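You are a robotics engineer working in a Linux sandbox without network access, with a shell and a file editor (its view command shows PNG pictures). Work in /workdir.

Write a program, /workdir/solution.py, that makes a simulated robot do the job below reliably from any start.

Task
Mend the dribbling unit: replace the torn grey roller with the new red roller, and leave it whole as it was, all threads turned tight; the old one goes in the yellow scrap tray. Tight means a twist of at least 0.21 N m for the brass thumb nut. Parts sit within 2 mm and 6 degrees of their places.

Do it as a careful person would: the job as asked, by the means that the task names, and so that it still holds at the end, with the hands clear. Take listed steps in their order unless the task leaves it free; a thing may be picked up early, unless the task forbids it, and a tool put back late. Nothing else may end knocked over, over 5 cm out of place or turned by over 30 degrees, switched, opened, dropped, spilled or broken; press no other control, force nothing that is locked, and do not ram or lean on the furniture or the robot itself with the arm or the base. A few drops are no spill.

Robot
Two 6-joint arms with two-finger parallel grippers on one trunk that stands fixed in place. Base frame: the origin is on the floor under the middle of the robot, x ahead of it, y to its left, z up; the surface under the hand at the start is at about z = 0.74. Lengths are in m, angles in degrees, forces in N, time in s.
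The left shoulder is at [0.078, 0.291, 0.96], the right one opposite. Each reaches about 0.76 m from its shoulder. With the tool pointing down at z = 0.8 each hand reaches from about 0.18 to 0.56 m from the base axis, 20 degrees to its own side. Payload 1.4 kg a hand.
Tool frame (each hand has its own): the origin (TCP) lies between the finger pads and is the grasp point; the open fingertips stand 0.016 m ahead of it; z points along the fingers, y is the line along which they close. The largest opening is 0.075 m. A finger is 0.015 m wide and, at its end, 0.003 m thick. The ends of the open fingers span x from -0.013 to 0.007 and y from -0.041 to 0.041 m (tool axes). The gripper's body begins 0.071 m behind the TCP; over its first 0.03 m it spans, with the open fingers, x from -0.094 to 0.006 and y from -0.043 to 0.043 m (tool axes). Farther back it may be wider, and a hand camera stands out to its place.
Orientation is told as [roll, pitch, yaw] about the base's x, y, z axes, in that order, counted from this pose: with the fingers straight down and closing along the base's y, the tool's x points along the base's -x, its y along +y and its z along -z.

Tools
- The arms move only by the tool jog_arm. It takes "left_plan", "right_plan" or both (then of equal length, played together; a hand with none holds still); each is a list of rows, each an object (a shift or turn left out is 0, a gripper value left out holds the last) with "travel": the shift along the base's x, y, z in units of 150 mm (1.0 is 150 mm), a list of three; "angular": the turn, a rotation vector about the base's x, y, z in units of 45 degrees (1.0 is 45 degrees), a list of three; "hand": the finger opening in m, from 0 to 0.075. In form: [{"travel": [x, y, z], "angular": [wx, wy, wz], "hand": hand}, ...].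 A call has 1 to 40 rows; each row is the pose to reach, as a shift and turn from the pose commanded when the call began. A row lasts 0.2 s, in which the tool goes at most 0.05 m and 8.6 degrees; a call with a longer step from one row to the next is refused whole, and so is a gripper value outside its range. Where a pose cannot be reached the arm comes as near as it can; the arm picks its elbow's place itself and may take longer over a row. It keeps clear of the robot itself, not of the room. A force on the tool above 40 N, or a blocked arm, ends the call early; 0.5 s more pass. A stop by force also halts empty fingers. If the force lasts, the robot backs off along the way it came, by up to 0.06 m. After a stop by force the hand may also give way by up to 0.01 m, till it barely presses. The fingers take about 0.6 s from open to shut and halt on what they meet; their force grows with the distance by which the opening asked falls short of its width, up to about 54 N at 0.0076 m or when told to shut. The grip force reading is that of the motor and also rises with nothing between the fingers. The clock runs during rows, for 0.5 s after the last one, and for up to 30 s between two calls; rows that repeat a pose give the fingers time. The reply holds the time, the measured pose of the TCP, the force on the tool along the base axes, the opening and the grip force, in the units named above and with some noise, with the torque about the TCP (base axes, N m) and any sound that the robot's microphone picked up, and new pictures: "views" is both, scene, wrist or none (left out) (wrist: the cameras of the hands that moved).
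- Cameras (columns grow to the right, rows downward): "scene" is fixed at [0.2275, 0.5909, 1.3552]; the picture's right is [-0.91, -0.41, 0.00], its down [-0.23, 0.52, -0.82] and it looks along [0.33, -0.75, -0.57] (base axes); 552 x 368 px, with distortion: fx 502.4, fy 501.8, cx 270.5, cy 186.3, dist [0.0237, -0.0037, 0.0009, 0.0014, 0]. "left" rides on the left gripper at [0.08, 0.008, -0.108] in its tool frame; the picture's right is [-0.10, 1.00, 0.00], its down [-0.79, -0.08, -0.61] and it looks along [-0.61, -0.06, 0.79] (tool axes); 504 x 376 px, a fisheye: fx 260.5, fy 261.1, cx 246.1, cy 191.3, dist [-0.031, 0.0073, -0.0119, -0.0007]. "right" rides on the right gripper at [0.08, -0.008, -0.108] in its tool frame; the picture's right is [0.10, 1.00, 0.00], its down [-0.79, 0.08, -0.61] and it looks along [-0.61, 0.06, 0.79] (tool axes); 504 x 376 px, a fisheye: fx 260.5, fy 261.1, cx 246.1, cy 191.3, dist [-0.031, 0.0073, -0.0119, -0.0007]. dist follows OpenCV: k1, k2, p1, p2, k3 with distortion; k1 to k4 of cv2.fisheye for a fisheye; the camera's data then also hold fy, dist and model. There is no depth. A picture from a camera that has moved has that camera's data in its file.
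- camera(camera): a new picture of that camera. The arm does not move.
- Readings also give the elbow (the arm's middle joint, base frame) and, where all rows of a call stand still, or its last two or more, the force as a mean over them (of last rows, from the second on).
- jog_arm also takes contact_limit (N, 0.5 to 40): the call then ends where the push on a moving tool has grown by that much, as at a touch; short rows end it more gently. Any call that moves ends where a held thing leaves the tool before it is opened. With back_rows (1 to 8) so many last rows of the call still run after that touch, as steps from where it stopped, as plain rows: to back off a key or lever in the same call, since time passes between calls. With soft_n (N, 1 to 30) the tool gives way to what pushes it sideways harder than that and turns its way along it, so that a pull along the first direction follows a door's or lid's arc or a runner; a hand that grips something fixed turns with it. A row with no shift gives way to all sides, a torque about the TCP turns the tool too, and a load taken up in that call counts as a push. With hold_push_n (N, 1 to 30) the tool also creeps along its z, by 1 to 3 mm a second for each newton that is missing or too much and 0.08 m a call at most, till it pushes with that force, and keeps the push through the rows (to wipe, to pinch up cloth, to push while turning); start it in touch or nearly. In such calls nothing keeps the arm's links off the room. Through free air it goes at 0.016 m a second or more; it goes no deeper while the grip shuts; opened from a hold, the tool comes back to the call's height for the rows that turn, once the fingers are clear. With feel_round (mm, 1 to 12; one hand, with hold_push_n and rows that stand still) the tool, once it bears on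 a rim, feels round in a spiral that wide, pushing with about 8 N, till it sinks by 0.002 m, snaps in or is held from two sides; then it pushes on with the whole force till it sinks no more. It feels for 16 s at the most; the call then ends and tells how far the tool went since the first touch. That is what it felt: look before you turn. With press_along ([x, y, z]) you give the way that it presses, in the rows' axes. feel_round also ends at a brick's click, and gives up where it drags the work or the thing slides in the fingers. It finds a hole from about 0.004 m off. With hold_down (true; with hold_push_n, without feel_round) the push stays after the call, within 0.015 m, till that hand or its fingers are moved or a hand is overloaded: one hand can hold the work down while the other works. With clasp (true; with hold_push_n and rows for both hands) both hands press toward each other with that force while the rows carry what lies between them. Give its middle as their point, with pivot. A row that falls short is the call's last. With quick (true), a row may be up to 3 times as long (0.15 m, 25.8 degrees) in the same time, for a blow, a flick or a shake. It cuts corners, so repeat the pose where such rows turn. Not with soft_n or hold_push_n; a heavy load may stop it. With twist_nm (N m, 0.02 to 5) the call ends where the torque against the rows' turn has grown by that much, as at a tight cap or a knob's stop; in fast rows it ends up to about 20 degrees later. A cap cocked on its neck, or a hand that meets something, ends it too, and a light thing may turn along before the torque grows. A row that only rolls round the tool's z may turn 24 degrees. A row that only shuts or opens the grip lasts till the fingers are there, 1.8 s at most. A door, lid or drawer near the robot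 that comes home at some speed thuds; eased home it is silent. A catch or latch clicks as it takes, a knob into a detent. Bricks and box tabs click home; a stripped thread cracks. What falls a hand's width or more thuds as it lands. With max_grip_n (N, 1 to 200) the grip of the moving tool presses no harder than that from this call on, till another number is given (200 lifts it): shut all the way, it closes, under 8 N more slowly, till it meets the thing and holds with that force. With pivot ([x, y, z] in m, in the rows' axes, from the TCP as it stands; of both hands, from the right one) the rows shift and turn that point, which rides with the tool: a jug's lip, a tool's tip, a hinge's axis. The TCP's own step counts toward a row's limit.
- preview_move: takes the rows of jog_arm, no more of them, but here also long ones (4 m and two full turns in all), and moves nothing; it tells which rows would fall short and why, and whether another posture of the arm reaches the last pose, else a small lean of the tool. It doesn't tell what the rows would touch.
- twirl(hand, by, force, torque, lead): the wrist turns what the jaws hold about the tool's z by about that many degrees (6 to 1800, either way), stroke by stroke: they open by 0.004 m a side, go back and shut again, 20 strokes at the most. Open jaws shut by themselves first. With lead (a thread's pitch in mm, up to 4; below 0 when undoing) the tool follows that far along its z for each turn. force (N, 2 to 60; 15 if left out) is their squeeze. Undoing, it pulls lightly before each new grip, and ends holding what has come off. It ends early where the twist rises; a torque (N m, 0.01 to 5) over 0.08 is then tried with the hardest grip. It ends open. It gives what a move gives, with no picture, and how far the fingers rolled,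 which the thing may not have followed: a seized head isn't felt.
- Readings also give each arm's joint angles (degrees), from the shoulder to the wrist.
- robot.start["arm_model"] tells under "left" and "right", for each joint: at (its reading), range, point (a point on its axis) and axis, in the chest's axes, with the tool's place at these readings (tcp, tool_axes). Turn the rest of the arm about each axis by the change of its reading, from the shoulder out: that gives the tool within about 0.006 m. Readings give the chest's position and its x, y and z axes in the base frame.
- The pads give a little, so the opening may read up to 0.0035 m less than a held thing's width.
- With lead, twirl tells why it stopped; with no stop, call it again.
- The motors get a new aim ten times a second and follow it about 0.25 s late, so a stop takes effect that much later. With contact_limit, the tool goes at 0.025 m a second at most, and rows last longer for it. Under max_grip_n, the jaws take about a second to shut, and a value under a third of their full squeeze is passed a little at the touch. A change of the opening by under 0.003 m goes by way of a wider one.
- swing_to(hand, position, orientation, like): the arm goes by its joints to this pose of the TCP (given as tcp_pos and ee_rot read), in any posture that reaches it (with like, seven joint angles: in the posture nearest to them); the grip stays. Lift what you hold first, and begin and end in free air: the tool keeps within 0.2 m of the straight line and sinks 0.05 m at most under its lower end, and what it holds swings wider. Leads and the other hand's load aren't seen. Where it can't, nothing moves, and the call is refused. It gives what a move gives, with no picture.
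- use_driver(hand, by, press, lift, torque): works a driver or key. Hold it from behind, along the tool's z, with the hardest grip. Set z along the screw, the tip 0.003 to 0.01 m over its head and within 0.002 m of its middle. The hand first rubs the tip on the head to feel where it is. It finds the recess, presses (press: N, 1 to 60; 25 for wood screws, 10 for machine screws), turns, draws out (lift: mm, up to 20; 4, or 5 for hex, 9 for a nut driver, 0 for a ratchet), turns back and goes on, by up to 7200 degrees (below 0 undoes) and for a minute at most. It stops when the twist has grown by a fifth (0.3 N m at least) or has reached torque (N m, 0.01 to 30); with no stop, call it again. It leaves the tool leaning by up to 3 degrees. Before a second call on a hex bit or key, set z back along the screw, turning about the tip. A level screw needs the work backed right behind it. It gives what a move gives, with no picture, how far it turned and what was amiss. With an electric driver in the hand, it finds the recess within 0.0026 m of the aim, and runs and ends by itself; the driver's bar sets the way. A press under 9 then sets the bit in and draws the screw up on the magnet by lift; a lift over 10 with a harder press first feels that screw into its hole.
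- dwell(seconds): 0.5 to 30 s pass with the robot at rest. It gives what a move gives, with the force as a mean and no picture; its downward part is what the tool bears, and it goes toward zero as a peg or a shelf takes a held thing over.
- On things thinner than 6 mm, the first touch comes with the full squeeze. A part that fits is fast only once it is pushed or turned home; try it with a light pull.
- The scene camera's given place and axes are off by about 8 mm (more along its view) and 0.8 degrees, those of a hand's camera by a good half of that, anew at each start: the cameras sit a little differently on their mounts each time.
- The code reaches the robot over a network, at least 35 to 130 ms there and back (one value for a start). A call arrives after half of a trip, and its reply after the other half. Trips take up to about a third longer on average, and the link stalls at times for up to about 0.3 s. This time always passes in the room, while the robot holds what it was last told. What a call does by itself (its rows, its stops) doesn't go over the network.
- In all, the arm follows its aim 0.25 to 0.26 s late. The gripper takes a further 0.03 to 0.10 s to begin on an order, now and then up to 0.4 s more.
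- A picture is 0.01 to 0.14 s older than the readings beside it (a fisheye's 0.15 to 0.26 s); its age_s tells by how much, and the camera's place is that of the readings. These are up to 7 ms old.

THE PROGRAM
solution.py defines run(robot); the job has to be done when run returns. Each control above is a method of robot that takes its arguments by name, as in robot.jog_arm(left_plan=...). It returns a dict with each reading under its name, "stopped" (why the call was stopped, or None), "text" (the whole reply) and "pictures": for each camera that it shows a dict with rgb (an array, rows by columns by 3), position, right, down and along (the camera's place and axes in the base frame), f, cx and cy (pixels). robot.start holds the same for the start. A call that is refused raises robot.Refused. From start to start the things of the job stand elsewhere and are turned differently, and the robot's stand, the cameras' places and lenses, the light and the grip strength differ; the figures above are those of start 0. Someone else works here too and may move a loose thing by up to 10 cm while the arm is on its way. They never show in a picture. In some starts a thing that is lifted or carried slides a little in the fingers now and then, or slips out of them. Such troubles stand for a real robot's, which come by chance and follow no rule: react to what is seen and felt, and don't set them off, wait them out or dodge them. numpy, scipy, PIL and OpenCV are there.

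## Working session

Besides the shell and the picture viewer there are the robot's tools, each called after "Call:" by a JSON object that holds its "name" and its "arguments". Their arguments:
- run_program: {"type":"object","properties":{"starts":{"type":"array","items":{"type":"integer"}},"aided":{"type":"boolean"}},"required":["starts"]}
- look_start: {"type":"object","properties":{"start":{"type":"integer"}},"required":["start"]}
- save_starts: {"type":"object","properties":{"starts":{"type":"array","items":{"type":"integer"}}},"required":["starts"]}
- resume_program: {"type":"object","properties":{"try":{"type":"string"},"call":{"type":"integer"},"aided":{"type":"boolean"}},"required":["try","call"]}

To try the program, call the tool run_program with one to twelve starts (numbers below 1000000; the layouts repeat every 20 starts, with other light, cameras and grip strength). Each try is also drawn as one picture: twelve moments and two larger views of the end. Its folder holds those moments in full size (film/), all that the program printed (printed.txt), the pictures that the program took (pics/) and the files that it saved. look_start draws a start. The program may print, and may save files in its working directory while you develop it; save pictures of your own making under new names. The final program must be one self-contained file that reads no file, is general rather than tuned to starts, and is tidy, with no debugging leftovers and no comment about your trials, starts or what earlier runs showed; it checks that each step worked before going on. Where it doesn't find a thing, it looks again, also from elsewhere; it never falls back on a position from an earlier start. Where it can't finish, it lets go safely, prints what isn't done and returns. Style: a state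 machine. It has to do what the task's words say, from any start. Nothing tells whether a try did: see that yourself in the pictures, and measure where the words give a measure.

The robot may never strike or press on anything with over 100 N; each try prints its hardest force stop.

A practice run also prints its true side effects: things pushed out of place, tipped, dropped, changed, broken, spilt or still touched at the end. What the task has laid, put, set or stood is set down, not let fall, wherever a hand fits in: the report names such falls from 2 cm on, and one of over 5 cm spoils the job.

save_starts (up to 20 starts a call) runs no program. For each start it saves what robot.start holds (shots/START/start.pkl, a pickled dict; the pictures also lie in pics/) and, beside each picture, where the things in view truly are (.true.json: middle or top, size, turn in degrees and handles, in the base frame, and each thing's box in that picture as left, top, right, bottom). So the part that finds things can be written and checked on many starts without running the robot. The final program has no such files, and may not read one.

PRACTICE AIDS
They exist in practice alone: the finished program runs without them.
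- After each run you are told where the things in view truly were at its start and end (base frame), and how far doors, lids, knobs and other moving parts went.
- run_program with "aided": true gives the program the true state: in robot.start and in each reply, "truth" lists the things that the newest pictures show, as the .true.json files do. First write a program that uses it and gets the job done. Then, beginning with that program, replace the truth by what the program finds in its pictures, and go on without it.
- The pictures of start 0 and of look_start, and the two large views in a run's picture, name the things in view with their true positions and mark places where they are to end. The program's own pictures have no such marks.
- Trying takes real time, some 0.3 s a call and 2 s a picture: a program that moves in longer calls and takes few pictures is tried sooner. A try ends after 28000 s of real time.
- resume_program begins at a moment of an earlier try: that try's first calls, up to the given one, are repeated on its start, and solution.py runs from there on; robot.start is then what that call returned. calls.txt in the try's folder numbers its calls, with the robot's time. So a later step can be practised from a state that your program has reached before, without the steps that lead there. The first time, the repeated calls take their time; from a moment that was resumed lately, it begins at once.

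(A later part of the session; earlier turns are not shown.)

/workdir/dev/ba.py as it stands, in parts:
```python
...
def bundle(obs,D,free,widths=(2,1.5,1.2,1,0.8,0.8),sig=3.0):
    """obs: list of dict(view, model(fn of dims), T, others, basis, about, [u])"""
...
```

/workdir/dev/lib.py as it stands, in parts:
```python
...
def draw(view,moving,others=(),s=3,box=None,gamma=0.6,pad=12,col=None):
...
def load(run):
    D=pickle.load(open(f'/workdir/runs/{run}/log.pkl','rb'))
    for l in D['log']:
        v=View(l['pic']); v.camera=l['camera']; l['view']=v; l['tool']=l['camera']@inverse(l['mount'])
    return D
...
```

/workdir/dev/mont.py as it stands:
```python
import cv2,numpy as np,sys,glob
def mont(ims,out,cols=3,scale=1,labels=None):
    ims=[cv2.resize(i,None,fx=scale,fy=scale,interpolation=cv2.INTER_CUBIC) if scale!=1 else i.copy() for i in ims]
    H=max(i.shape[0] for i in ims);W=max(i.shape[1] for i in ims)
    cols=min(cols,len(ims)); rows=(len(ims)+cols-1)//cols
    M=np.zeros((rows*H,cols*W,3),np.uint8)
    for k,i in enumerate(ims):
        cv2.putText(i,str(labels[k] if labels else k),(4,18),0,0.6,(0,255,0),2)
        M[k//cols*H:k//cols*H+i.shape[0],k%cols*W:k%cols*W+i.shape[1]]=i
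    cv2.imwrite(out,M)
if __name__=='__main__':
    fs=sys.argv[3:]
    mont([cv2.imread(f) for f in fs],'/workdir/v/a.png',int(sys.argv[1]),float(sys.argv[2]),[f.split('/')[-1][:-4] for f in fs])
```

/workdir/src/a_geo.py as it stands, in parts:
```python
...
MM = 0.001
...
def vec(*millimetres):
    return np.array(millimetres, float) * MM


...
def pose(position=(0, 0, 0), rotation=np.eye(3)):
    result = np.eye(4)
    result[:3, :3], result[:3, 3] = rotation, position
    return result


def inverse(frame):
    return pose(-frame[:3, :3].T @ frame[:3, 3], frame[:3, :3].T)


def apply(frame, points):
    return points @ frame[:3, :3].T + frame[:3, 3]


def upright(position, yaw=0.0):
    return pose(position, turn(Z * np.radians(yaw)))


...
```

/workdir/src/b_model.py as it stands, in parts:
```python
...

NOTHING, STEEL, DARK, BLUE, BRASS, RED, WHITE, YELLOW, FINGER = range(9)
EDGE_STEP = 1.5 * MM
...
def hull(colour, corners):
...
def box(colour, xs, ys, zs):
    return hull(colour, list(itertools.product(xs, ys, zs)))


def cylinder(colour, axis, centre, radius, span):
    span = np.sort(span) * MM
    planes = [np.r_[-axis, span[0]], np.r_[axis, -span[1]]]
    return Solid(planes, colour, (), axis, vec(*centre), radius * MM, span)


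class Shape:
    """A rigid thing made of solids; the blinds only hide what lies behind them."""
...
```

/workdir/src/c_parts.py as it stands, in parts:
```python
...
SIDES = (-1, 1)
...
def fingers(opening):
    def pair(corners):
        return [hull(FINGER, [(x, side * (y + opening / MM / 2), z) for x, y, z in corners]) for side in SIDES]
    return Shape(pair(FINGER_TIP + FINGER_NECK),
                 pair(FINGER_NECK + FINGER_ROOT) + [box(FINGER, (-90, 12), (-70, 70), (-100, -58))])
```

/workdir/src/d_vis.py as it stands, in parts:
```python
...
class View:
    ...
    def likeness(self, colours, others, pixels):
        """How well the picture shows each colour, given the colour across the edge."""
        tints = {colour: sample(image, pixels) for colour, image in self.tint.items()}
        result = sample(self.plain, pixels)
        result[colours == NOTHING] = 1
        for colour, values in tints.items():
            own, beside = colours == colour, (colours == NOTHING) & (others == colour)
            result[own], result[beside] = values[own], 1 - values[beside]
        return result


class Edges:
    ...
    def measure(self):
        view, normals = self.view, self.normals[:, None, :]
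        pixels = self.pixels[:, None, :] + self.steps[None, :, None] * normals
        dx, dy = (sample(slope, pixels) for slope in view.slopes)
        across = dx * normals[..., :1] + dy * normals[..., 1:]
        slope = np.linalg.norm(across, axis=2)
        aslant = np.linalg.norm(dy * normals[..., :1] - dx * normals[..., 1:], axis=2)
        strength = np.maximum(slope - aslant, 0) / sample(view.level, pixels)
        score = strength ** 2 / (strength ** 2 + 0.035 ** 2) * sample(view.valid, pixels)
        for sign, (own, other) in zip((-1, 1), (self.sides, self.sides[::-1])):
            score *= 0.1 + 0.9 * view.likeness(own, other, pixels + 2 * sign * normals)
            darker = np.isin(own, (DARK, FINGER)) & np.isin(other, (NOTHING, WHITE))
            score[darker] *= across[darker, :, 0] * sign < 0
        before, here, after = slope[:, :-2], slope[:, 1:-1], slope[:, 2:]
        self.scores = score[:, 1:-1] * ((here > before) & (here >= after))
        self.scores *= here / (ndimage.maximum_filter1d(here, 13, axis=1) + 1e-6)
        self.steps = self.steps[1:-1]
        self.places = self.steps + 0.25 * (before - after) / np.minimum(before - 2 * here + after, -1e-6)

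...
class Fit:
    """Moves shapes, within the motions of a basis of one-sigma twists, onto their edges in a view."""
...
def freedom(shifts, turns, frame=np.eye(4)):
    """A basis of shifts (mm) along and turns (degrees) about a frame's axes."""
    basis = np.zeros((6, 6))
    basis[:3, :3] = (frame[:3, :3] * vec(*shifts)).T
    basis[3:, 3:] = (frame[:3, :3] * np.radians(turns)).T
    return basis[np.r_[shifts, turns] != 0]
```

View /workdir/v/a.png

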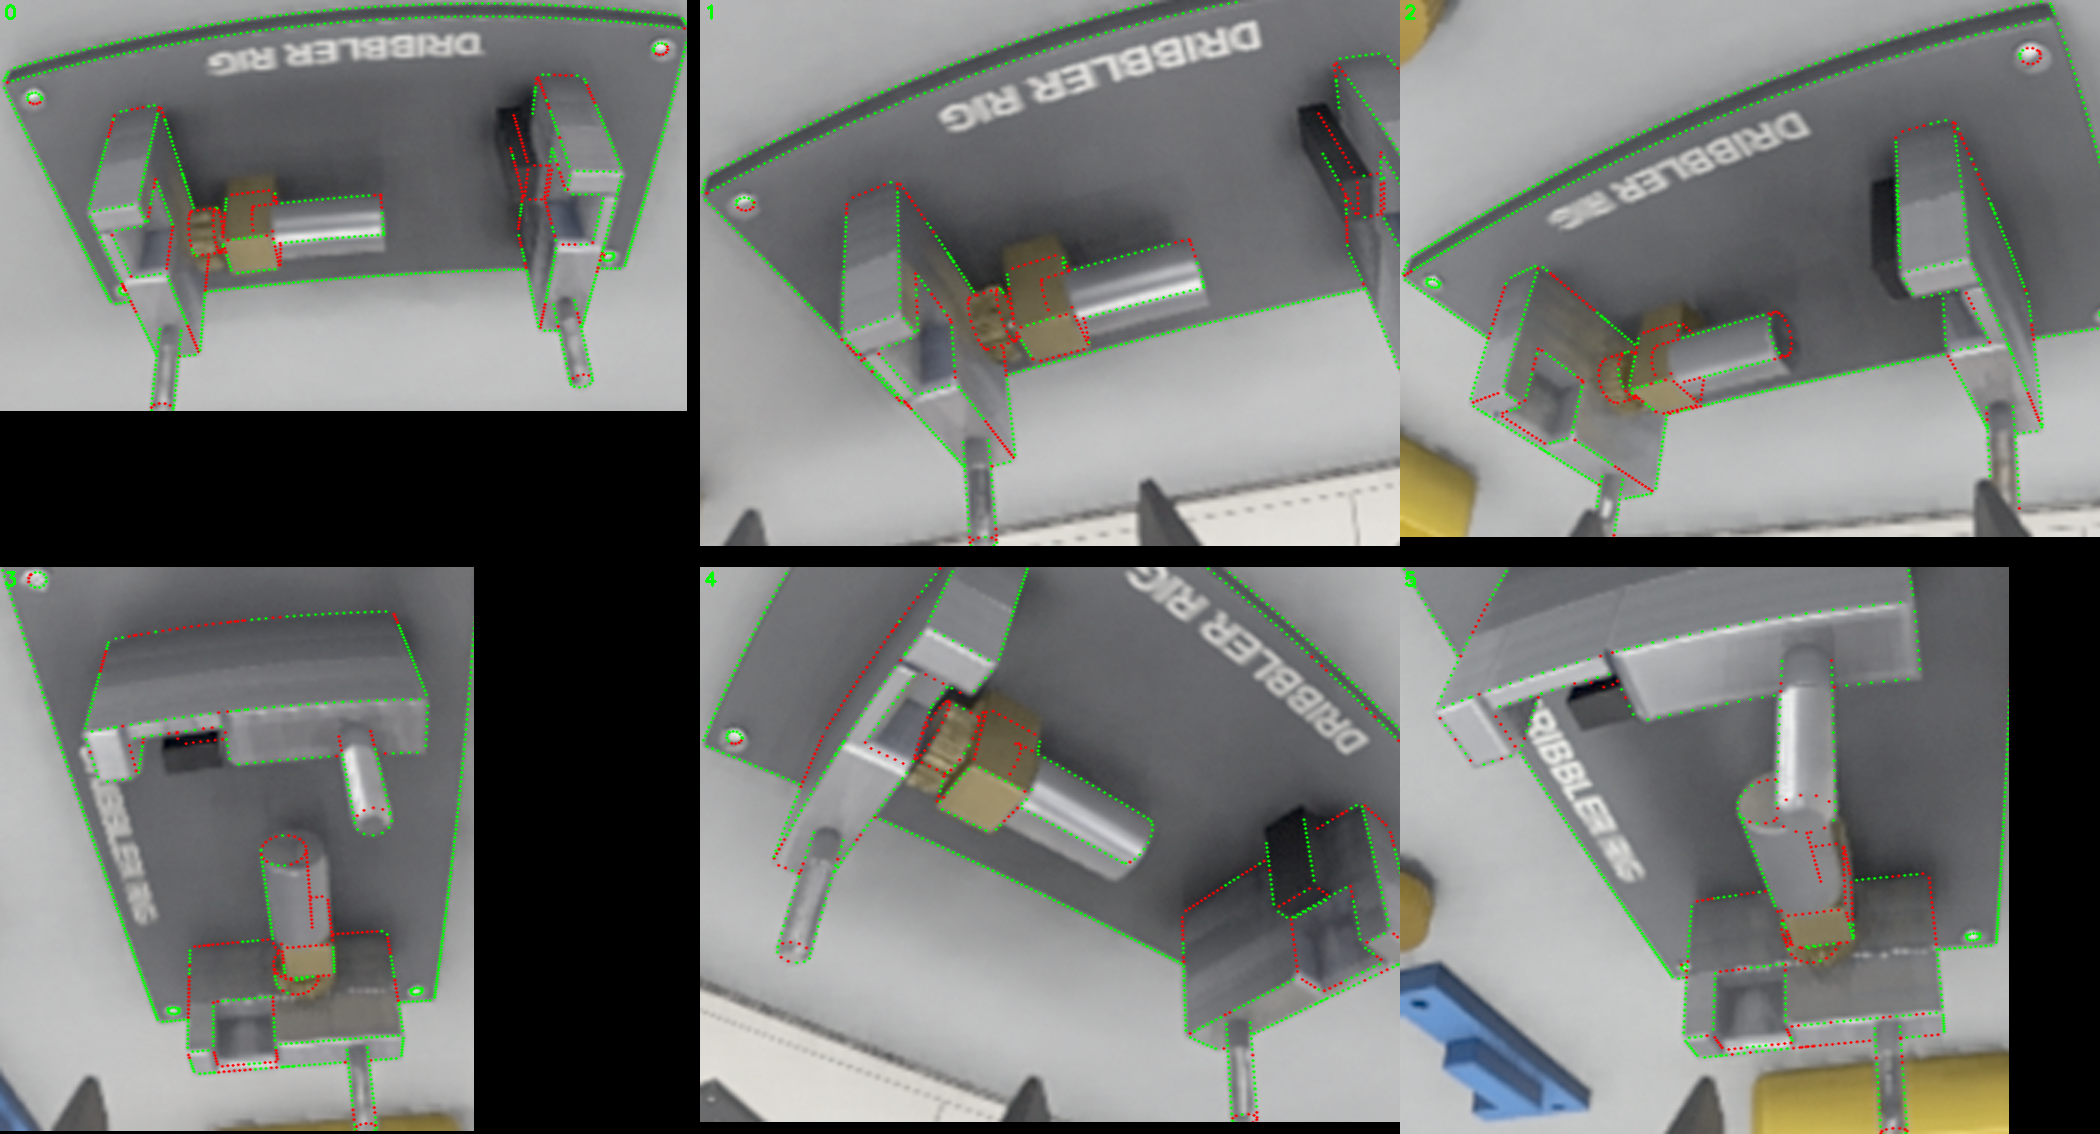

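```bash
cd /workdir/dev && cat > q9.py <<'EOF'
from lib import *
R=load('014_start7'); L=R['log']
ims=[]
for i in (5,6,11,13,14,15,19,21,22):
    ims.append(np.ascontiguousarray(L[i]['pic']['rgb'][:,:,::-1]))
mont(ims,'../v/a.png',3,1.3,[5,6,11,13,14,15,19,21,22])
for t in L[11]['truth']: print(t)
EOF
python3 q9.py
```

```text
{'name': 'new red roller', 'centre': [0.404, 0.235, 0.753], 'size': [0.108, 0.026, 0.026], 'yaw': -74.0, 'tilt': 0, 'foot_top_z': [0.74, 0.766]}
{'name': 'blue clamp bridge', 'centre': [0.542, 0.1, 0.797], 'size': [0.12, 0.056, 0.022], 'yaw': -90.0, 'tilt': 0, 'foot_top_z': [0.786, 0.808]}
{'name': 'brass thumb nut', 'centre': [0.429, 0.14, 0.747], 'size': [0.028, 0.027, 0.014], 'yaw': -66.0, 'tilt': 0, 'foot_top_z': [0.74, 0.754]}
{'name': 'brass thumb nut', 'centre': [0.429, 0.08, 0.747], 'size': [0.028, 0.027, 0.014], 'yaw': -23.0, 'tilt': 0, 'foot_top_z': [0.74, 0.754]}
{'name': 'torn grey roller', 'centre': [0.526, 0.1, 0.778], 'size': [0.108, 0.026, 0.026], 'yaw': -90.0, 'tilt': 0, 'foot_top_z': [0.765, 0.791]}
{'name': 'yellow scrap tray', 'top': [0.55, -0.16, 0.744], 'size': [0.16, 0.11], 'yaw': -90.0}
{'name': 'yellow scrap tray', 'centre': [0.55, -0.16, 0.757], 'size': [0.17, 0.12, 0.035], 'yaw': -90.0, 'tilt': 0, 'foot_top_z': [0.74, 0.775]}
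{'name': 'sponge', 'centre': [0.29, 0.32, 0.756], 'corners': [[0.32, 0.365, 0.743], [0.26, 0.365, 0.743], [0.26, 0.275, 0.757], [0.32, 0.275, 0.743]], 'top_z': 0.772}
{'name': 'leaflet', 'centre': [0.799, 0.076, 0.873], 'size': [0.42, 0.193, 0.265], 'yaw': -96.0, 'tilt': 0, 'foot_top_z': [0.74, 1.005]}
{'name': 'orange ball', 'centre': [0.54, 0.45, 0.765], 'size': [0.043, 0.043, 0.043], 'yaw': -90.0, 'tilt': 0, 'foot_top_z': [0.744, 0.787]}
```

View /workdir/v/a.png

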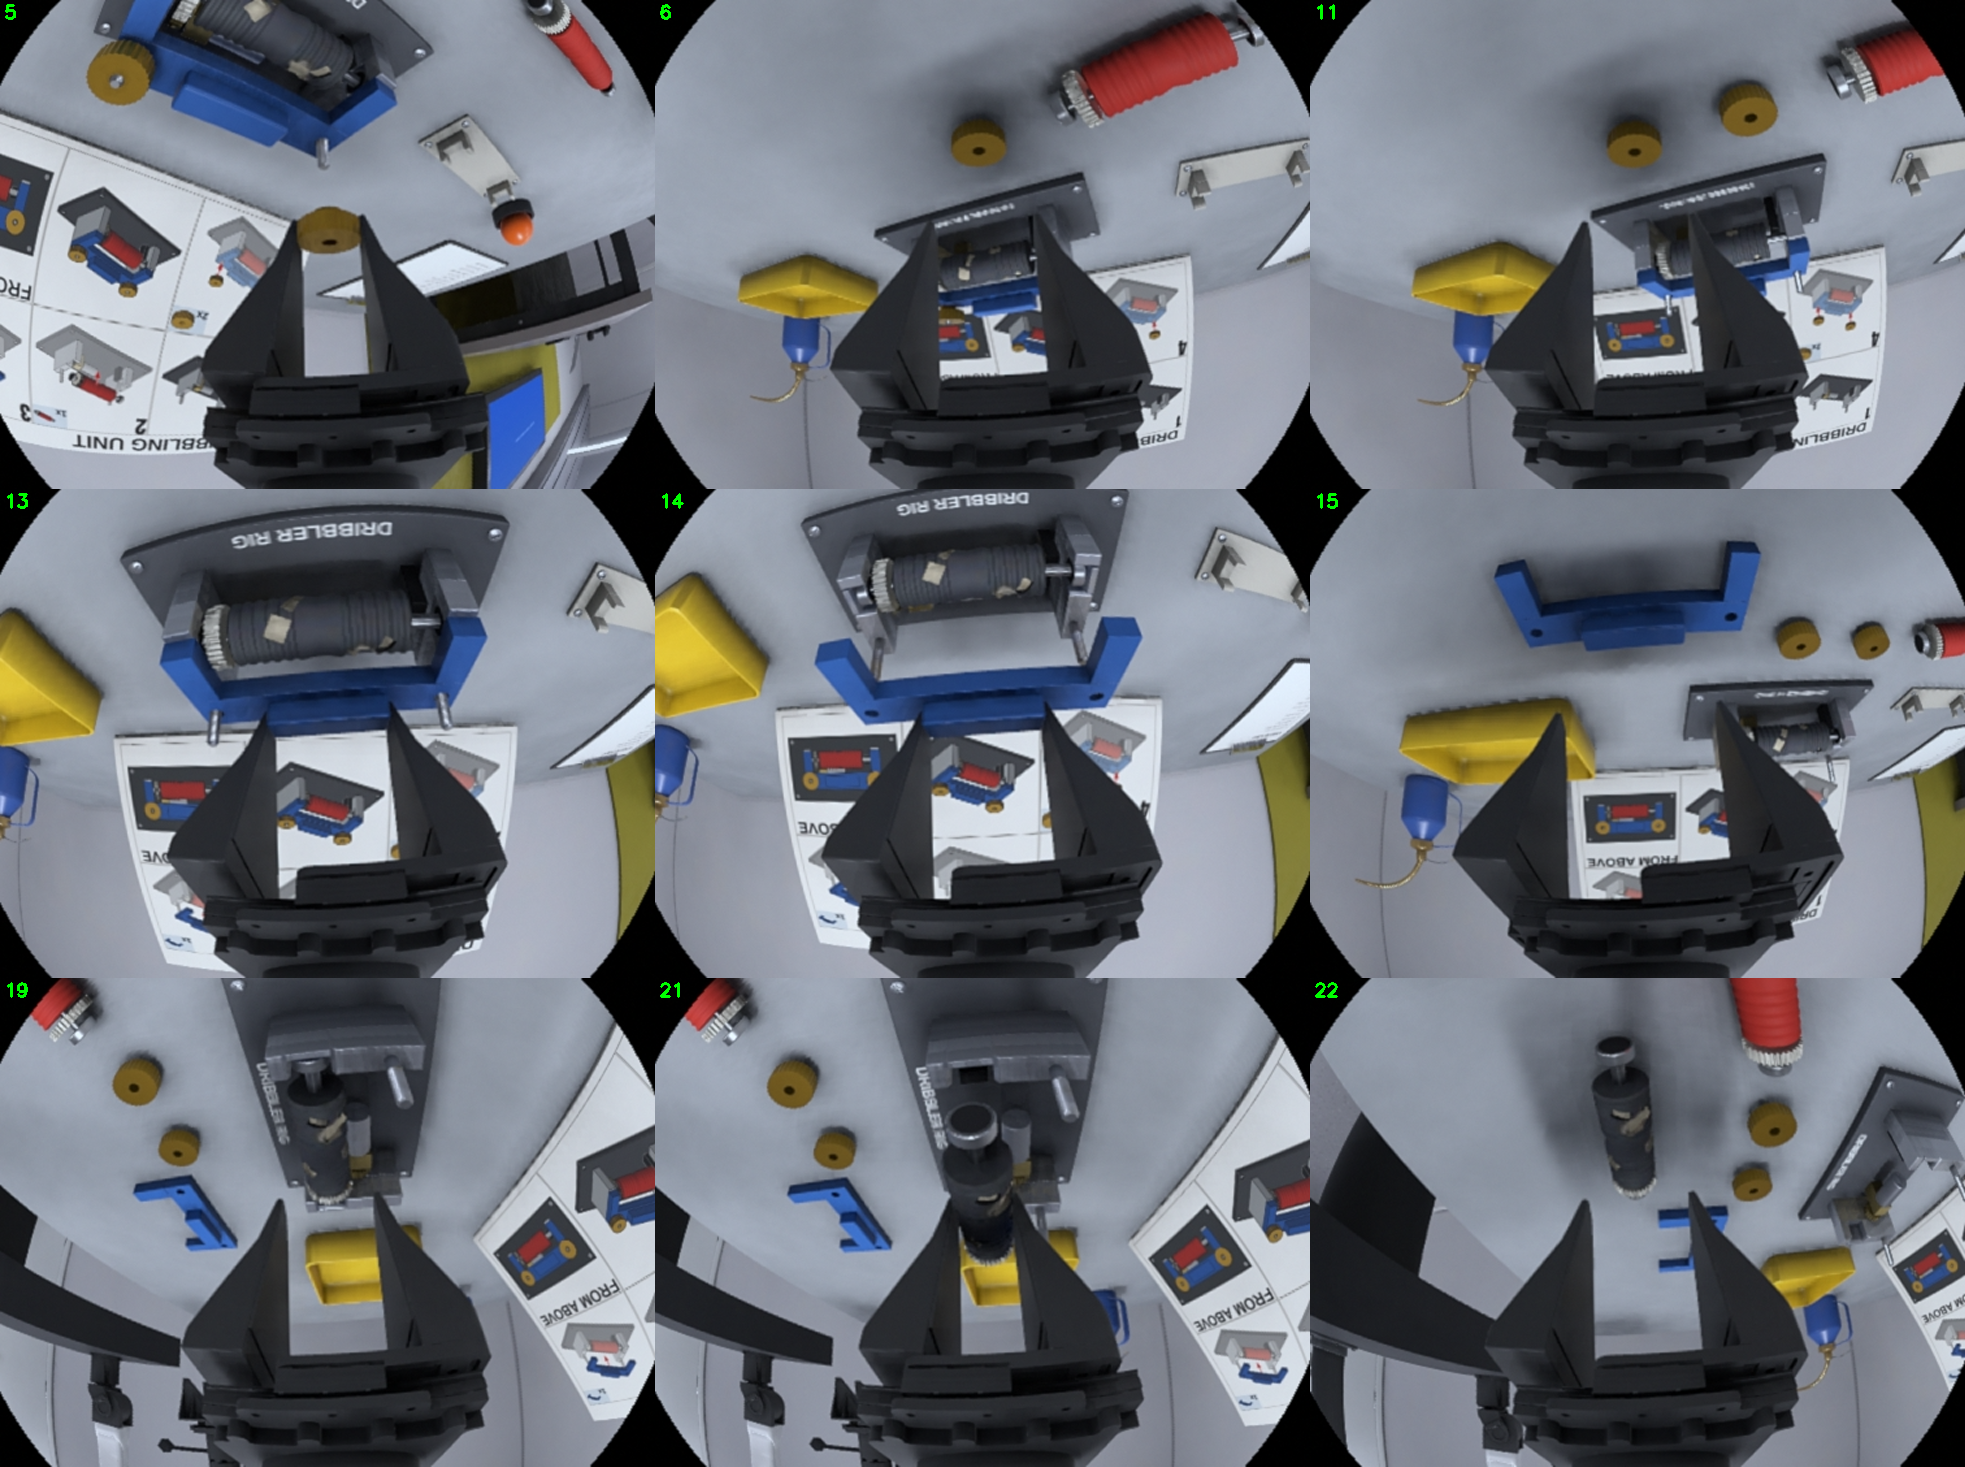

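```bash
cd /workdir/dev && cat > ba5.py <<'EOF'
from ba import *
import ba4
R=load('014_start7'); L=R['log']
U=pose([0.54,0.10,0.74])
which=sys.argv[1]
def ob(i,model,D,T,B,reach=(24,12,6,3,3),oth=[]):
    l=L[i]; v=l['view']; oth=[(fingers(l['opening']),l['tool'])]+oth
    f=Fit(v,[(model(D),T)],oth,B,T[:3,3],reach); print(i,f.match,f.amounts@B*[1e3,1e3,1e3,57,57,57])
    return dict(view=v,model=model,T=T,others=oth,basis=B,about=T[:3,3],u=f.amounts)
if which=='bridge':
    D=dict(x0=-12,x1=12,h=10,rx=8,ry=25.5,rz=21.7,ax=-44,ay=46,hx=0,hy=52.5,hr=3.25)
    def model(D):
        g=D.get
        return Shape([box(BLUE,(g('x0'),g('x1')),(-60,60),(0,g('h'))),box(BLUE,(-g('rx'),g('rx')),(-g('ry'),g('ry')),(9,g('rz')))]
          +[box(BLUE,(g('ax'),-11),(g('ay')*s,60*s),(0,g('h'))) for s in SIDES]+[cylinder(DARK,Z,(g('hx'),g('hy')*s,0),g('hr'),(5,g('h')+0.4)) for s in SIDES])
    B=freedom((6,6,6),(3,3,3))
    T=pose([0.391+0.016,-0.021,0.74])
    obs=[ob(i,model,D,T,B) for i in (15,19,21,25,28)]
    obs.append(ob(14,model,D,L[14]['tool']@inverse(L[13]['tool'])@U@pose(vec(17,0,46)),B))
    free=list(D)
if which=='nut':
    D=dict(z0=5.3,r=13.75,br=3.0,hub=6.5)
    def model(D):
        g=D.get
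        return Shape([cylinder(BRASS,Z,(0,0,0),g('r'),(g('z0'),14.2)),cylinder(DARK,Z,(0,0,0),g('br'),(10,14.6)),cylinder(BRASS,Z,(0,0,0),g('hub'),(0,6))])
    B=freedom((6,6,2),(1,1,0))
    obs=[ob(i,model,D,pose([0.429,0.14,0.74]),B) for i in (6,11,15,19,21,22)]+[ob(i,model,D,pose([0.429,0.08,0.74]),B) for i in (11,15,19,22)]
    for i in (5,10):
        t=L[i]['tool']; obs.append(ob(i,model,D,pose(apply(t,vec(0.5,0,11))-Z*0.0095),freedom((2,2,2),(3,3,0))))
    free=['z0','br']
if which=='roller':
    D=dict(s0=-36,s1=36,sr=12.5,g0=-45.5,g1=-39.5,gr=13,b0=49,b1=54,br=8,ar=2.5)
    def model(D):
        g=D.get
        return Shape([cylinder(RED,Y,(0,0,0),g('sr'),(g('s0'),g('s1'))),cylinder(WHITE,Y,(0,0,0),g('gr'),(g('g0'),g('g1'))),cylinder(WHITE,Y,(0,0,0),g('ar'),(-50,50))]+[cylinder(STEEL,Y,(0,0,0),g('br'),(g('b0')*s,g('b1')*s)) for s in SIDES])
    T=upright([0.404,0.235,0.753],-74+90); B=freedom((6,6,3),(2,0,3),T)
    obs=[ob(i,model,D,T,B) for i in (5,6,11,22,4,3)]
    free=list(D)
D=bundle(obs,D,free,(3,2,1.5,1.2,1,0.8,0.8))
for o in obs: print(o['u']@o['basis']*[1e3,1e3,1e3,57,57,57],o['match'])
mont([draw(o['view'],[(model(D),o['Tf'])],o['others'],6 if which=='nut' else 3,pad=5)[:620,:900] for o in obs],f'../v/{which}.png',4 if which=='nut' else 2)
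EOF
(python3 ba5.py bridge | grep -v topo > /tmp/b.txt &  python3 ba5.py nut | grep -v topo > /tmp/n.txt; python3 ba5.py roller | grep -v topo > /tmp/r.txt; wait); cat /tmp/b.txt /tmp/n.txt /tmp/r.txt
```

```text
15 0.6835940881925163 [ 0.61  1.02  1.51  0.04  0.64 -0.13]
19 0.7506214297082602 [-2.68 -4.77 -2.62 -0.52  0.16  0.07]
21 0.7500827501995072 [-2.57 -4.99 -2.43 -0.27  0.17 -0.04]
25 0.7114600768682959 [-0.19 -2.86 -2.68 -0.45  0.09 -0.43]
28 0.7720147164530787 [-3.   -3.77 -2.52 -0.22 -0.23 -0.  ]
14 0.6973397710154505 [ 0.32  0.83 -0.24 -0.07  0.33 -0.05]
3 0.813
2 0.817
1.5 0.811
1.2 0.804
1 0.791
0.8 0.78
0.8 0.78
x0=-11.81(0.20), x1=12.00(0.21), h=9.38(0.10), rx=7.33(0.14), ry=25.51(0.22), rz=20.98(0.15), ax=-43.60(0.28), ay=46.27(0.09), hx=-0.10(0.59), hy=52.10(0.54), hr=3.25(0.39)
[ 0.23  1.01  2.32  0.07 -0.28 -0.1 ] 0.7865789994090583
[-1.07 -1.76 -0.27 -0.17  0.19 -0.19] 0.7780704462659315
[-1.09 -2.07 -0.25  0.06  0.28 -0.32] 0.7789766423766157
[-0.16  0.2  -0.28  0.15  0.08 -0.41] 0.7424858963329538
[-0.99 -1.02 -0.62  0.04  0.01 -0.32] 0.8031587210100537
[-0.27  0.81  0.51 -0.01 -0.56  0.04] 0.7908840092809918
6 0.5979896064219731 [-1.08 -0.45 -0.13  0.25  0.26  0.  ]
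11 0.589898414075378 [-0.62  0.24  0.2  -0.2   0.42  0.  ]
15 0.5727443897679358 [0.37 2.44 1.06 0.03 0.03 0.  ]
19 0.6085399711753112 [-0.21 -0.21  0.18  0.13 -0.21  0.  ]
21 0.6312807153533965 [-0.38 -0.94  0.29  0.16 -0.15  0.  ]
22 0.6299114657368483 [-3.01 -1.19 -0.14  0.12  0.18  0.  ]
11 0.5696407039581353 [ 0.48 -0.06  0.02  0.05  0.3   0.  ]
15 0.6210430371490594 [ 0.72  1.05  1.5  -0.07  0.22  0.  ]
19 0.6317746778359519 [ 0.22 -0.94 -0.32  0.14 -0.13  0.  ]
22 0.6234268148050746 [-2.34 -0.92  0.08  0.21  0.12  0.  ]
5 0.5800252192327813 [-0.25 -0.29 -0.81  0.39 -0.06  0.  ]
10 0.5954686886809292 [ 0.52  0.26  0.21 -0.06  0.7   0.  ]
3 0.648
2 0.643
1.5 0.636
1.2 0.628
1 0.62
0.8 0.607
0.8 0.607
z0=5.56(0.14), br=3.00(0.30)
[-1.44 -0.3   0.14  0.27  0.26  0.  ] 0.6033720913659953
[-1.01  0.21  0.49 -0.18  0.45  0.  ] 0.5943350611475636
[ 0.02  2.08  1.26  0.14 -0.09  0.  ] 0.573924112653915
[ 0.02 -0.02  0.44  0.1  -0.2   0.  ] 0.6133693823760594
[-0.13 -0.72  0.55  0.17 -0.13  0.  ] 0.6429285319294152
[-3.21 -0.84  0.14  0.08  0.18  0.  ] 0.6354146690057018
[0.07 0.1  0.31 0.05 0.31 0.  ] 0.5693665077427185
[ 0.28  0.79  1.76 -0.02  0.13  0.  ] 0.6282823361434938
[ 0.4  -0.68 -0.12  0.12 -0.11  0.  ] 0.6348685689232216
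[-2.46 -0.63  0.22  0.16  0.11  0.  ] 0.6142364398719421
[-0.37 -0.38 -0.79  0.72 -0.31  0.  ] 0.5797674858040689
[0.08 0.08 0.38 0.05 0.58 0.  ] 0.5947462647585331
5 0.608136587486604 [ 0.63 -2.65  3.02 -2.63 -0.76  0.16]
6 0.40466731836960934 [-0.61  2.5  -0.5  -0.87 -0.25 -1.1 ]
11 0.5695462624126604 [-2.74  2.3   1.9  -0.29 -0.08  0.26]
22 0.60138529206976 [-4.28  3.23  1.78 -1.98 -0.57 -0.68]
4 0.6085907077369431 [-1.35  1.93 -0.4  -0.8  -0.23  0.29]
3 0.3962283305494607 [-0.3   3.72  1.42 -1.87 -0.54  2.6 ]
3 0.7
2 0.69
1.5 0.672
1.2 0.653
1 0.637
0.8 0.603
0.8 0.605
s0=-34.44(0.46), s1=34.01(0.44), sr=12.72(0.12), g0=-43.79(0.50), g1=-37.46(0.46), gr=13.03(0.15), b0=48.55(0.50), b1=54.61(0.57), br=7.48(0.13), ar=1.59(0.17)
[-0.35  0.43  0.59 -0.57 -0.16  0.06] 0.6757721410825762
[ 0.15  0.91 -0.76  0.72  0.21  0.33] 0.5614227197990949
[-1.52  1.07  1.06 -0.03 -0.01  0.78] 0.623271172504447
[-3.49  0.79  1.14 -0.37 -0.11  0.04] 0.6845063938778259
[-2.21  4.61 -2.09  0.83  0.24  0.38] 0.6395417918245888
[-1.12  1.34 -0.3  -0.72 -0.21  0.16] 0.4456655746338724
```

View /workdir/v/roller.png

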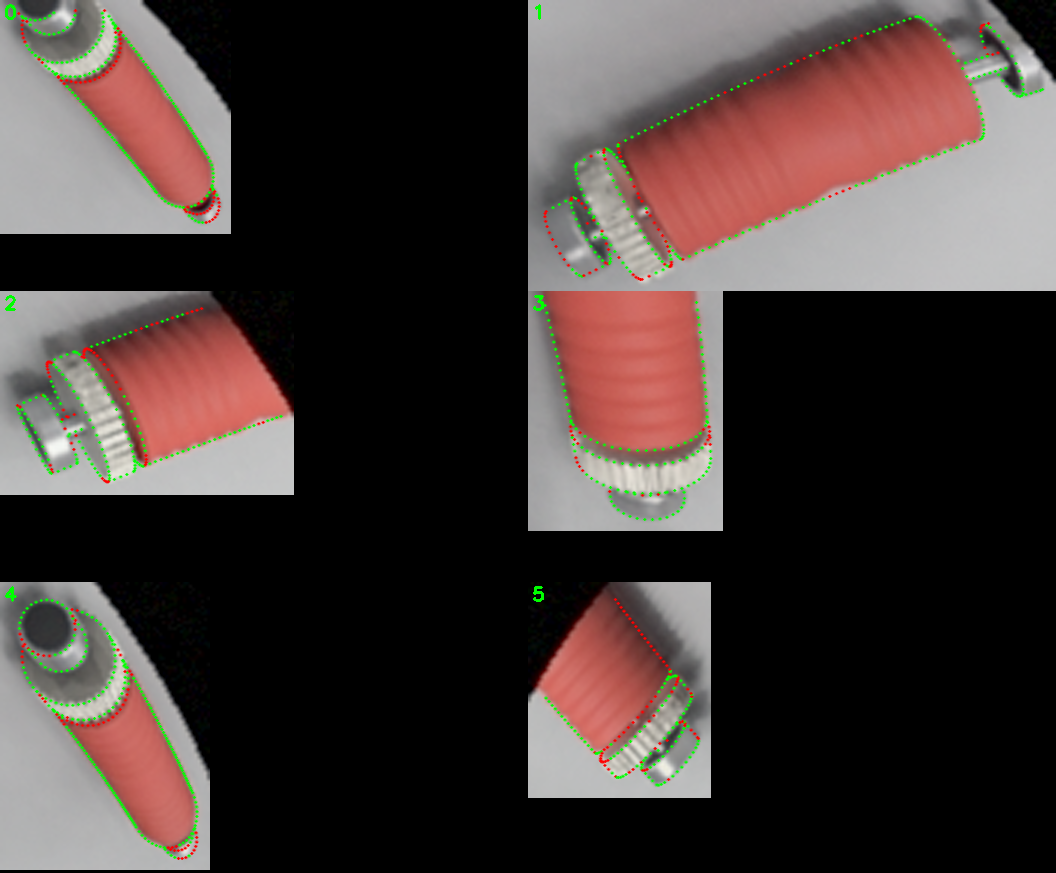

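View /workdir/v/nut.png

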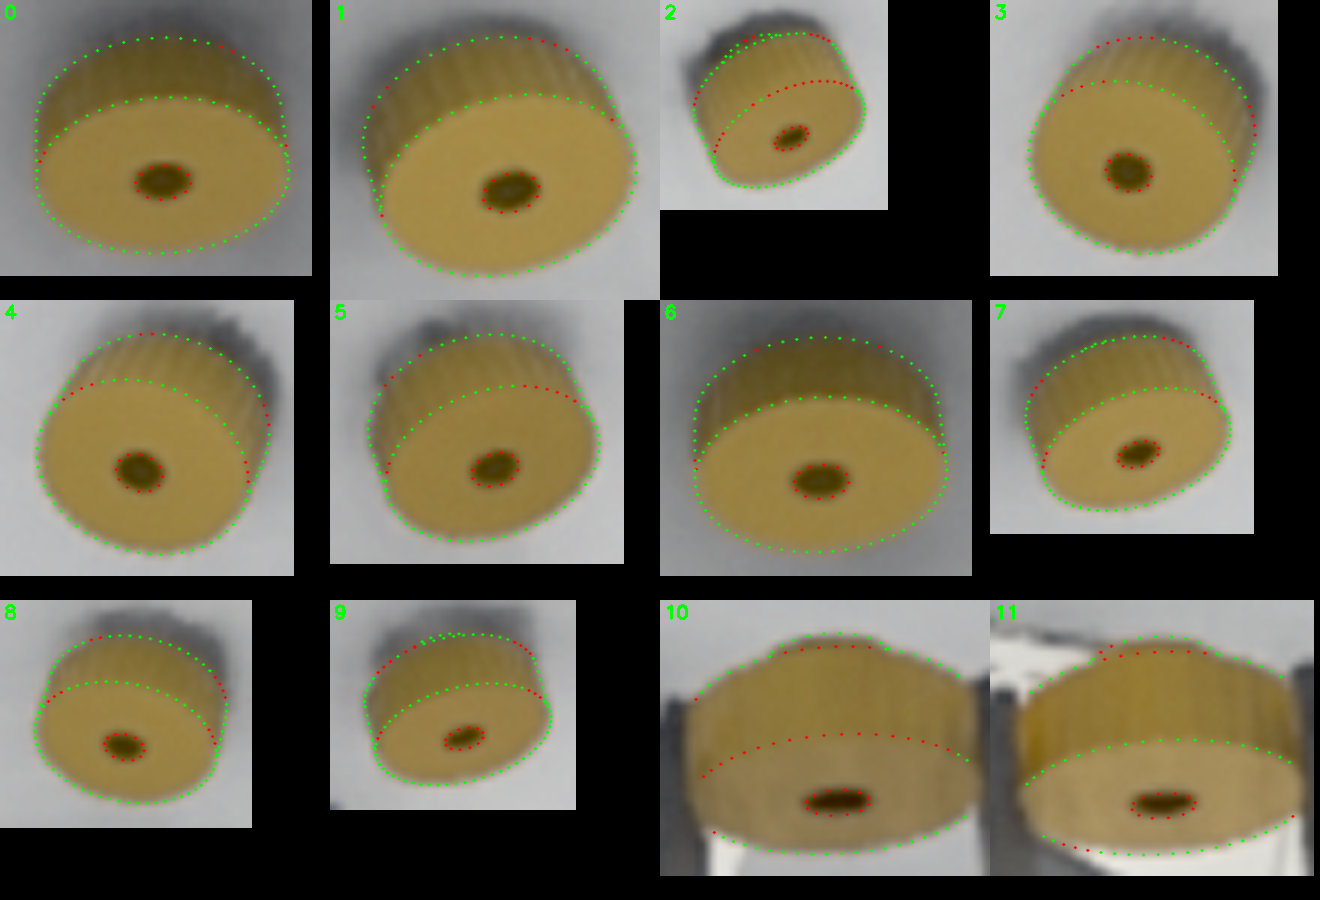

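```bash
cd /workdir && python3 - <<'EOF'
import re
p='src/b_model.py'; s=open(p).read()
s=s.replace("NOTHING, STEEL, DARK, BLUE, BRASS, RED, WHITE, YELLOW, FINGER = range(9)","NOTHING, STEEL, DARK, BLUE, BRASS, RED, WHITE, YELLOW, HOLE, FINGER = range(10)")
open(p,'w').write(s)
p='src/d_vis.py'; s=open(p).read()
s=s.replace("result[colours == NOTHING] = 1","result[(colours == NOTHING) | (colours == HOLE) | (others == HOLE)] = 1")
s=s.replace("""            result[own], result[beside] = values[own], 1 - values[beside]""","""            own &= others != HOLE
            result[own], result[beside] = values[own], 1 - values[beside]""")
s=s.replace("darker = np.isin(own, (DARK, FINGER)) & np.isin(other, (NOTHING, WHITE))","darker = np.isin(own, (DARK, FINGER)) & np.isin(other, (NOTHING, WHITE)) | (own == HOLE) & (other != HOLE)")
open(p,'w').write(s)
EOF
cat > src/c_parts.py <<'EOF'
# The unit's frame lies on the table under the middle of its plate: y runs along the roller away
# from the gear, x from the roller toward the studs. Sizes in the shapes are in millimetres.
SIDES = (-1, 1)
STUD_TOP = 71 * MM
ROLLER_SEAT, BRIDGE_SEAT = pose(vec(-14, 0, 38)), pose(vec(17, 0, 46))
NUT_SEATS = {side: pose(vec(17, 52 * side, 56)) for side in SIDES}


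def cheek(side):
    across = (47 * side, 59 * side)
    return [box(STEEL, (-30, -22.6), across, (7, 45.7)), box(STEEL, (-5.4, 30), across, (7, 45.7)),
            box(STEEL, (-26, 0), across, (7, 29.5)), box(STEEL, (-26, 0), (56 * side, 59 * side), (20, 45.7)),
            cylinder(WHITE, Z, (17, 52 * side, 0), 2.9, (44, 70.8))]


def roller(colour):
    return Shape([cylinder(colour, Y, (0, 0, 0), 12.7, (-34.3, 34.3)), cylinder(WHITE, Y, (0, 0, 0), 13, (-44, -37.7)),
                  cylinder(WHITE, Y, (0, 0, 0), 1.8, (-50, 50))]
                 + [cylinder(STEEL, Y, (0, 0, 0), 7.7, (48.8 * side, 54.2 * side)) for side in SIDES])


RIG = Shape(
    [box(DARK, (-48, 48), (-85, 85), (0, 7)), box(BRASS, (-1, 12), (-35, -22), (6, 32.5))] + cheek(-1) + cheek(1)
    + [cylinder(WHITE, Z, (41 * end, 78 * side, 0), 1.9, (6, 7.8)) for end in SIDES for side in SIDES],
    [cylinder(STEEL, Y, (5, 0, 24), 8, (-46, 6)), box(DARK, (-20, -8), (39, 47), (7, 28))])
BRIDGE = Shape(
    [box(BLUE, (-12, 12), (-60, 60), (0, 9.7)), box(BLUE, (-7.5, 7.5), (-25.5, 25.5), (9, 21.4))]
    + [box(BLUE, (-43.8, -11), (46.2 * side, 60 * side), (0, 9.7)) for side in SIDES]
    + [cylinder(HOLE, Z, (0, 52 * side, 0), 3.3, (5, 10.05)) for side in SIDES])
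NUT = Shape([cylinder(BRASS, Z, (0, 0, 0), 13.75, (5.5, 14.2)), cylinder(BRASS, Z, (0, 0, 0), 6.5, (0, 6)),
             cylinder(HOLE, Z, (0, 0, 0), 2.9, (10, 14.55))])
OLD_ROLLER, NEW_ROLLER = roller(STEEL), roller(RED)

FINGER_TIP = [(6.3, 0, 16), (6.3, 2.9, 16), (-3.7, 0, 16), (-3.7, 2.9, 16)]
FINGER_NECK = [(6, 0, 3.4), (6, 5.4, 3.4), (-15, 0, 3.4), (-15, 2.9, 3.4)]
FINGER_ROOT = [(7, 0, -70), (7, 38, -58), (-62, 0, -70), (-40, 35, -60)]


def fingers(opening):
    def pair(corners):
        return [hull(FINGER, [(x, side * (y + opening / MM / 2), z) for x, y, z in corners]) for side in SIDES]
    return Shape(pair(FINGER_TIP + FINGER_NECK),
                 pair(FINGER_NECK + FINGER_ROOT) + [box(FINGER, (-90, 12), (-70, 70), (-100, -58))])
EOF
cd dev; cat > q10.py <<'EOF'
from lib import *
import time
R=load('014_start7'); L=R['log']
U=pose([0.54,0.10,0.74])
W=[(RIG,U),(OLD_ROLLER,U@ROLLER_SEAT),(BRIDGE,U@BRIDGE_SEAT),(NUT,U@NUT_SEATS[-1]),(NUT,U@NUT_SEATS[1])]
ims=[]
for i,n in ((2,5),(3,5),(5,4),(7,4),(10,3),(12,3),(14,2),(16,2),(19,2),(21,1),(23,1),(24,1),(25,1),(26,1),(28,1)):
    l=L[i]; oth=[(fingers(l['opening']),l['tool'])]; t=time.time()
    f=Fit(l['view'],W[:n],oth,freedom((5,5,5),(2,2,2)),l['tool'][:3,3],(20,10,5,3,3))
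    print(i,'%.2f %.0f'%(f.match,f.count),f.amounts*[5,5,5,2,2,2],np.sqrt(np.diag(f.spread))*[5,5,5,2,2,2],'%.1fs'%(time.time()-t))
for i in (5,10):
    t=L[i]['tool']; T=pose(apply(t,vec(0.5,0,11))-Z*0.0095); oth=[(fingers(L[i]['opening']),t)]
    B=freedom((3,1,3),(1,5,1),t)
    f=Fit(L[i]['view'],[(NUT,T)],oth,B,T[:3,3]+Z*0.0095); print('%.2f %.0f'%(f.match,f.count),f.amounts*[3,1,3,1,5,1],np.sqrt(np.diag(f.spread))*[3,1,3,1,5,1])
    ims.append(draw(L[i]['view'],[(NUT,f.motion@T)],oth,8))
mont(ims,'../v/a.png',2)
EOF
python3 q10.py
```

```text
2 0.59 511 [-0.27  0.01  0.17  0.02 -0.1   0.06] [0.25 0.13 0.15 0.08 0.14 0.08] 1.3s
3 0.58 390 [-0.01  0.12  0.13 -0.    0.02  0.04] [0.14 0.18 0.14 0.11 0.1  0.08] 1.3s
5 0.59 411 [-0.05  0.26  0.43  0.06 -0.21 -0.02] [0.24 0.16 0.13 0.11 0.15 0.1 ] 1.1s
7 0.58 427 [-0.24  0.03  0.13 -0.04 -0.17 -0.22] [0.3  0.16 0.15 0.11 0.19 0.1 ] 0.9s
10 0.59 475 [ 0.08  1.24  1.79 -0.35  0.08 -0.21] [0.28 0.13 0.15 0.08 0.16 0.08] 0.9s
12 0.56 438 [-1.36  0.07  0.36 -0.06 -0.83 -0.16] [0.29 0.16 0.11 0.1  0.2  0.11] 0.9s
14 0.60 438 [-1.37 -0.41  1.96 -0.01 -0.96  0.13] [0.18 0.15 0.1  0.09 0.11 0.09] 0.8s
16 0.64 481 [-0.54  0.1  -0.32 -0.04 -0.33 -0.07] [0.22 0.2  0.13 0.1  0.13 0.1 ] 0.7s
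19 0.57 367 [ 0.48 -0.14  0.17 -0.01  0.29 -0.01] [0.11 0.13 0.13 0.09 0.08 0.06] 0.7s
21 0.56 296 [ 0.31 -0.94  0.47  0.16  0.23 -0.07] [0.12 0.13 0.14 0.1  0.09 0.06] 0.6s
23 0.71 434 [-0.27  0.    0.08 -0.01 -0.09 -0.02] [0.25 0.23 0.15 0.11 0.14 0.1 ] 0.6s
24 0.64 409 [-0.24 -0.05  0.05  0.01 -0.15  0.04] [0.16 0.14 0.13 0.09 0.12 0.11] 0.6s
25 0.67 420 [-0.16  0.01  0.09 -0.04 -0.06 -0.04] [0.15 0.1  0.16 0.09 0.13 0.08] 0.7s
26 0.64 331 [ 0.21 -0.14  0.07  0.04  0.12 -0.04] [0.13 0.15 0.16 0.09 0.09 0.06] 0.6s
28 0.58 285 [-0.07 -0.15  0.22 -0.02 -0.05 -0.09] [0.09 0.11 0.13 0.08 0.08 0.05] 0.6s
0.71 44 [ 0.74 -0.03  0.69 -0.12 -0.95  0.07] [0.89 0.22 1.29 0.82 1.01 0.95]
0.72 44 [-0.67  0.01  0.25 -0.17  0.4   0.1 ] [0.9  0.23 1.27 0.81 0.81 0.94]
```

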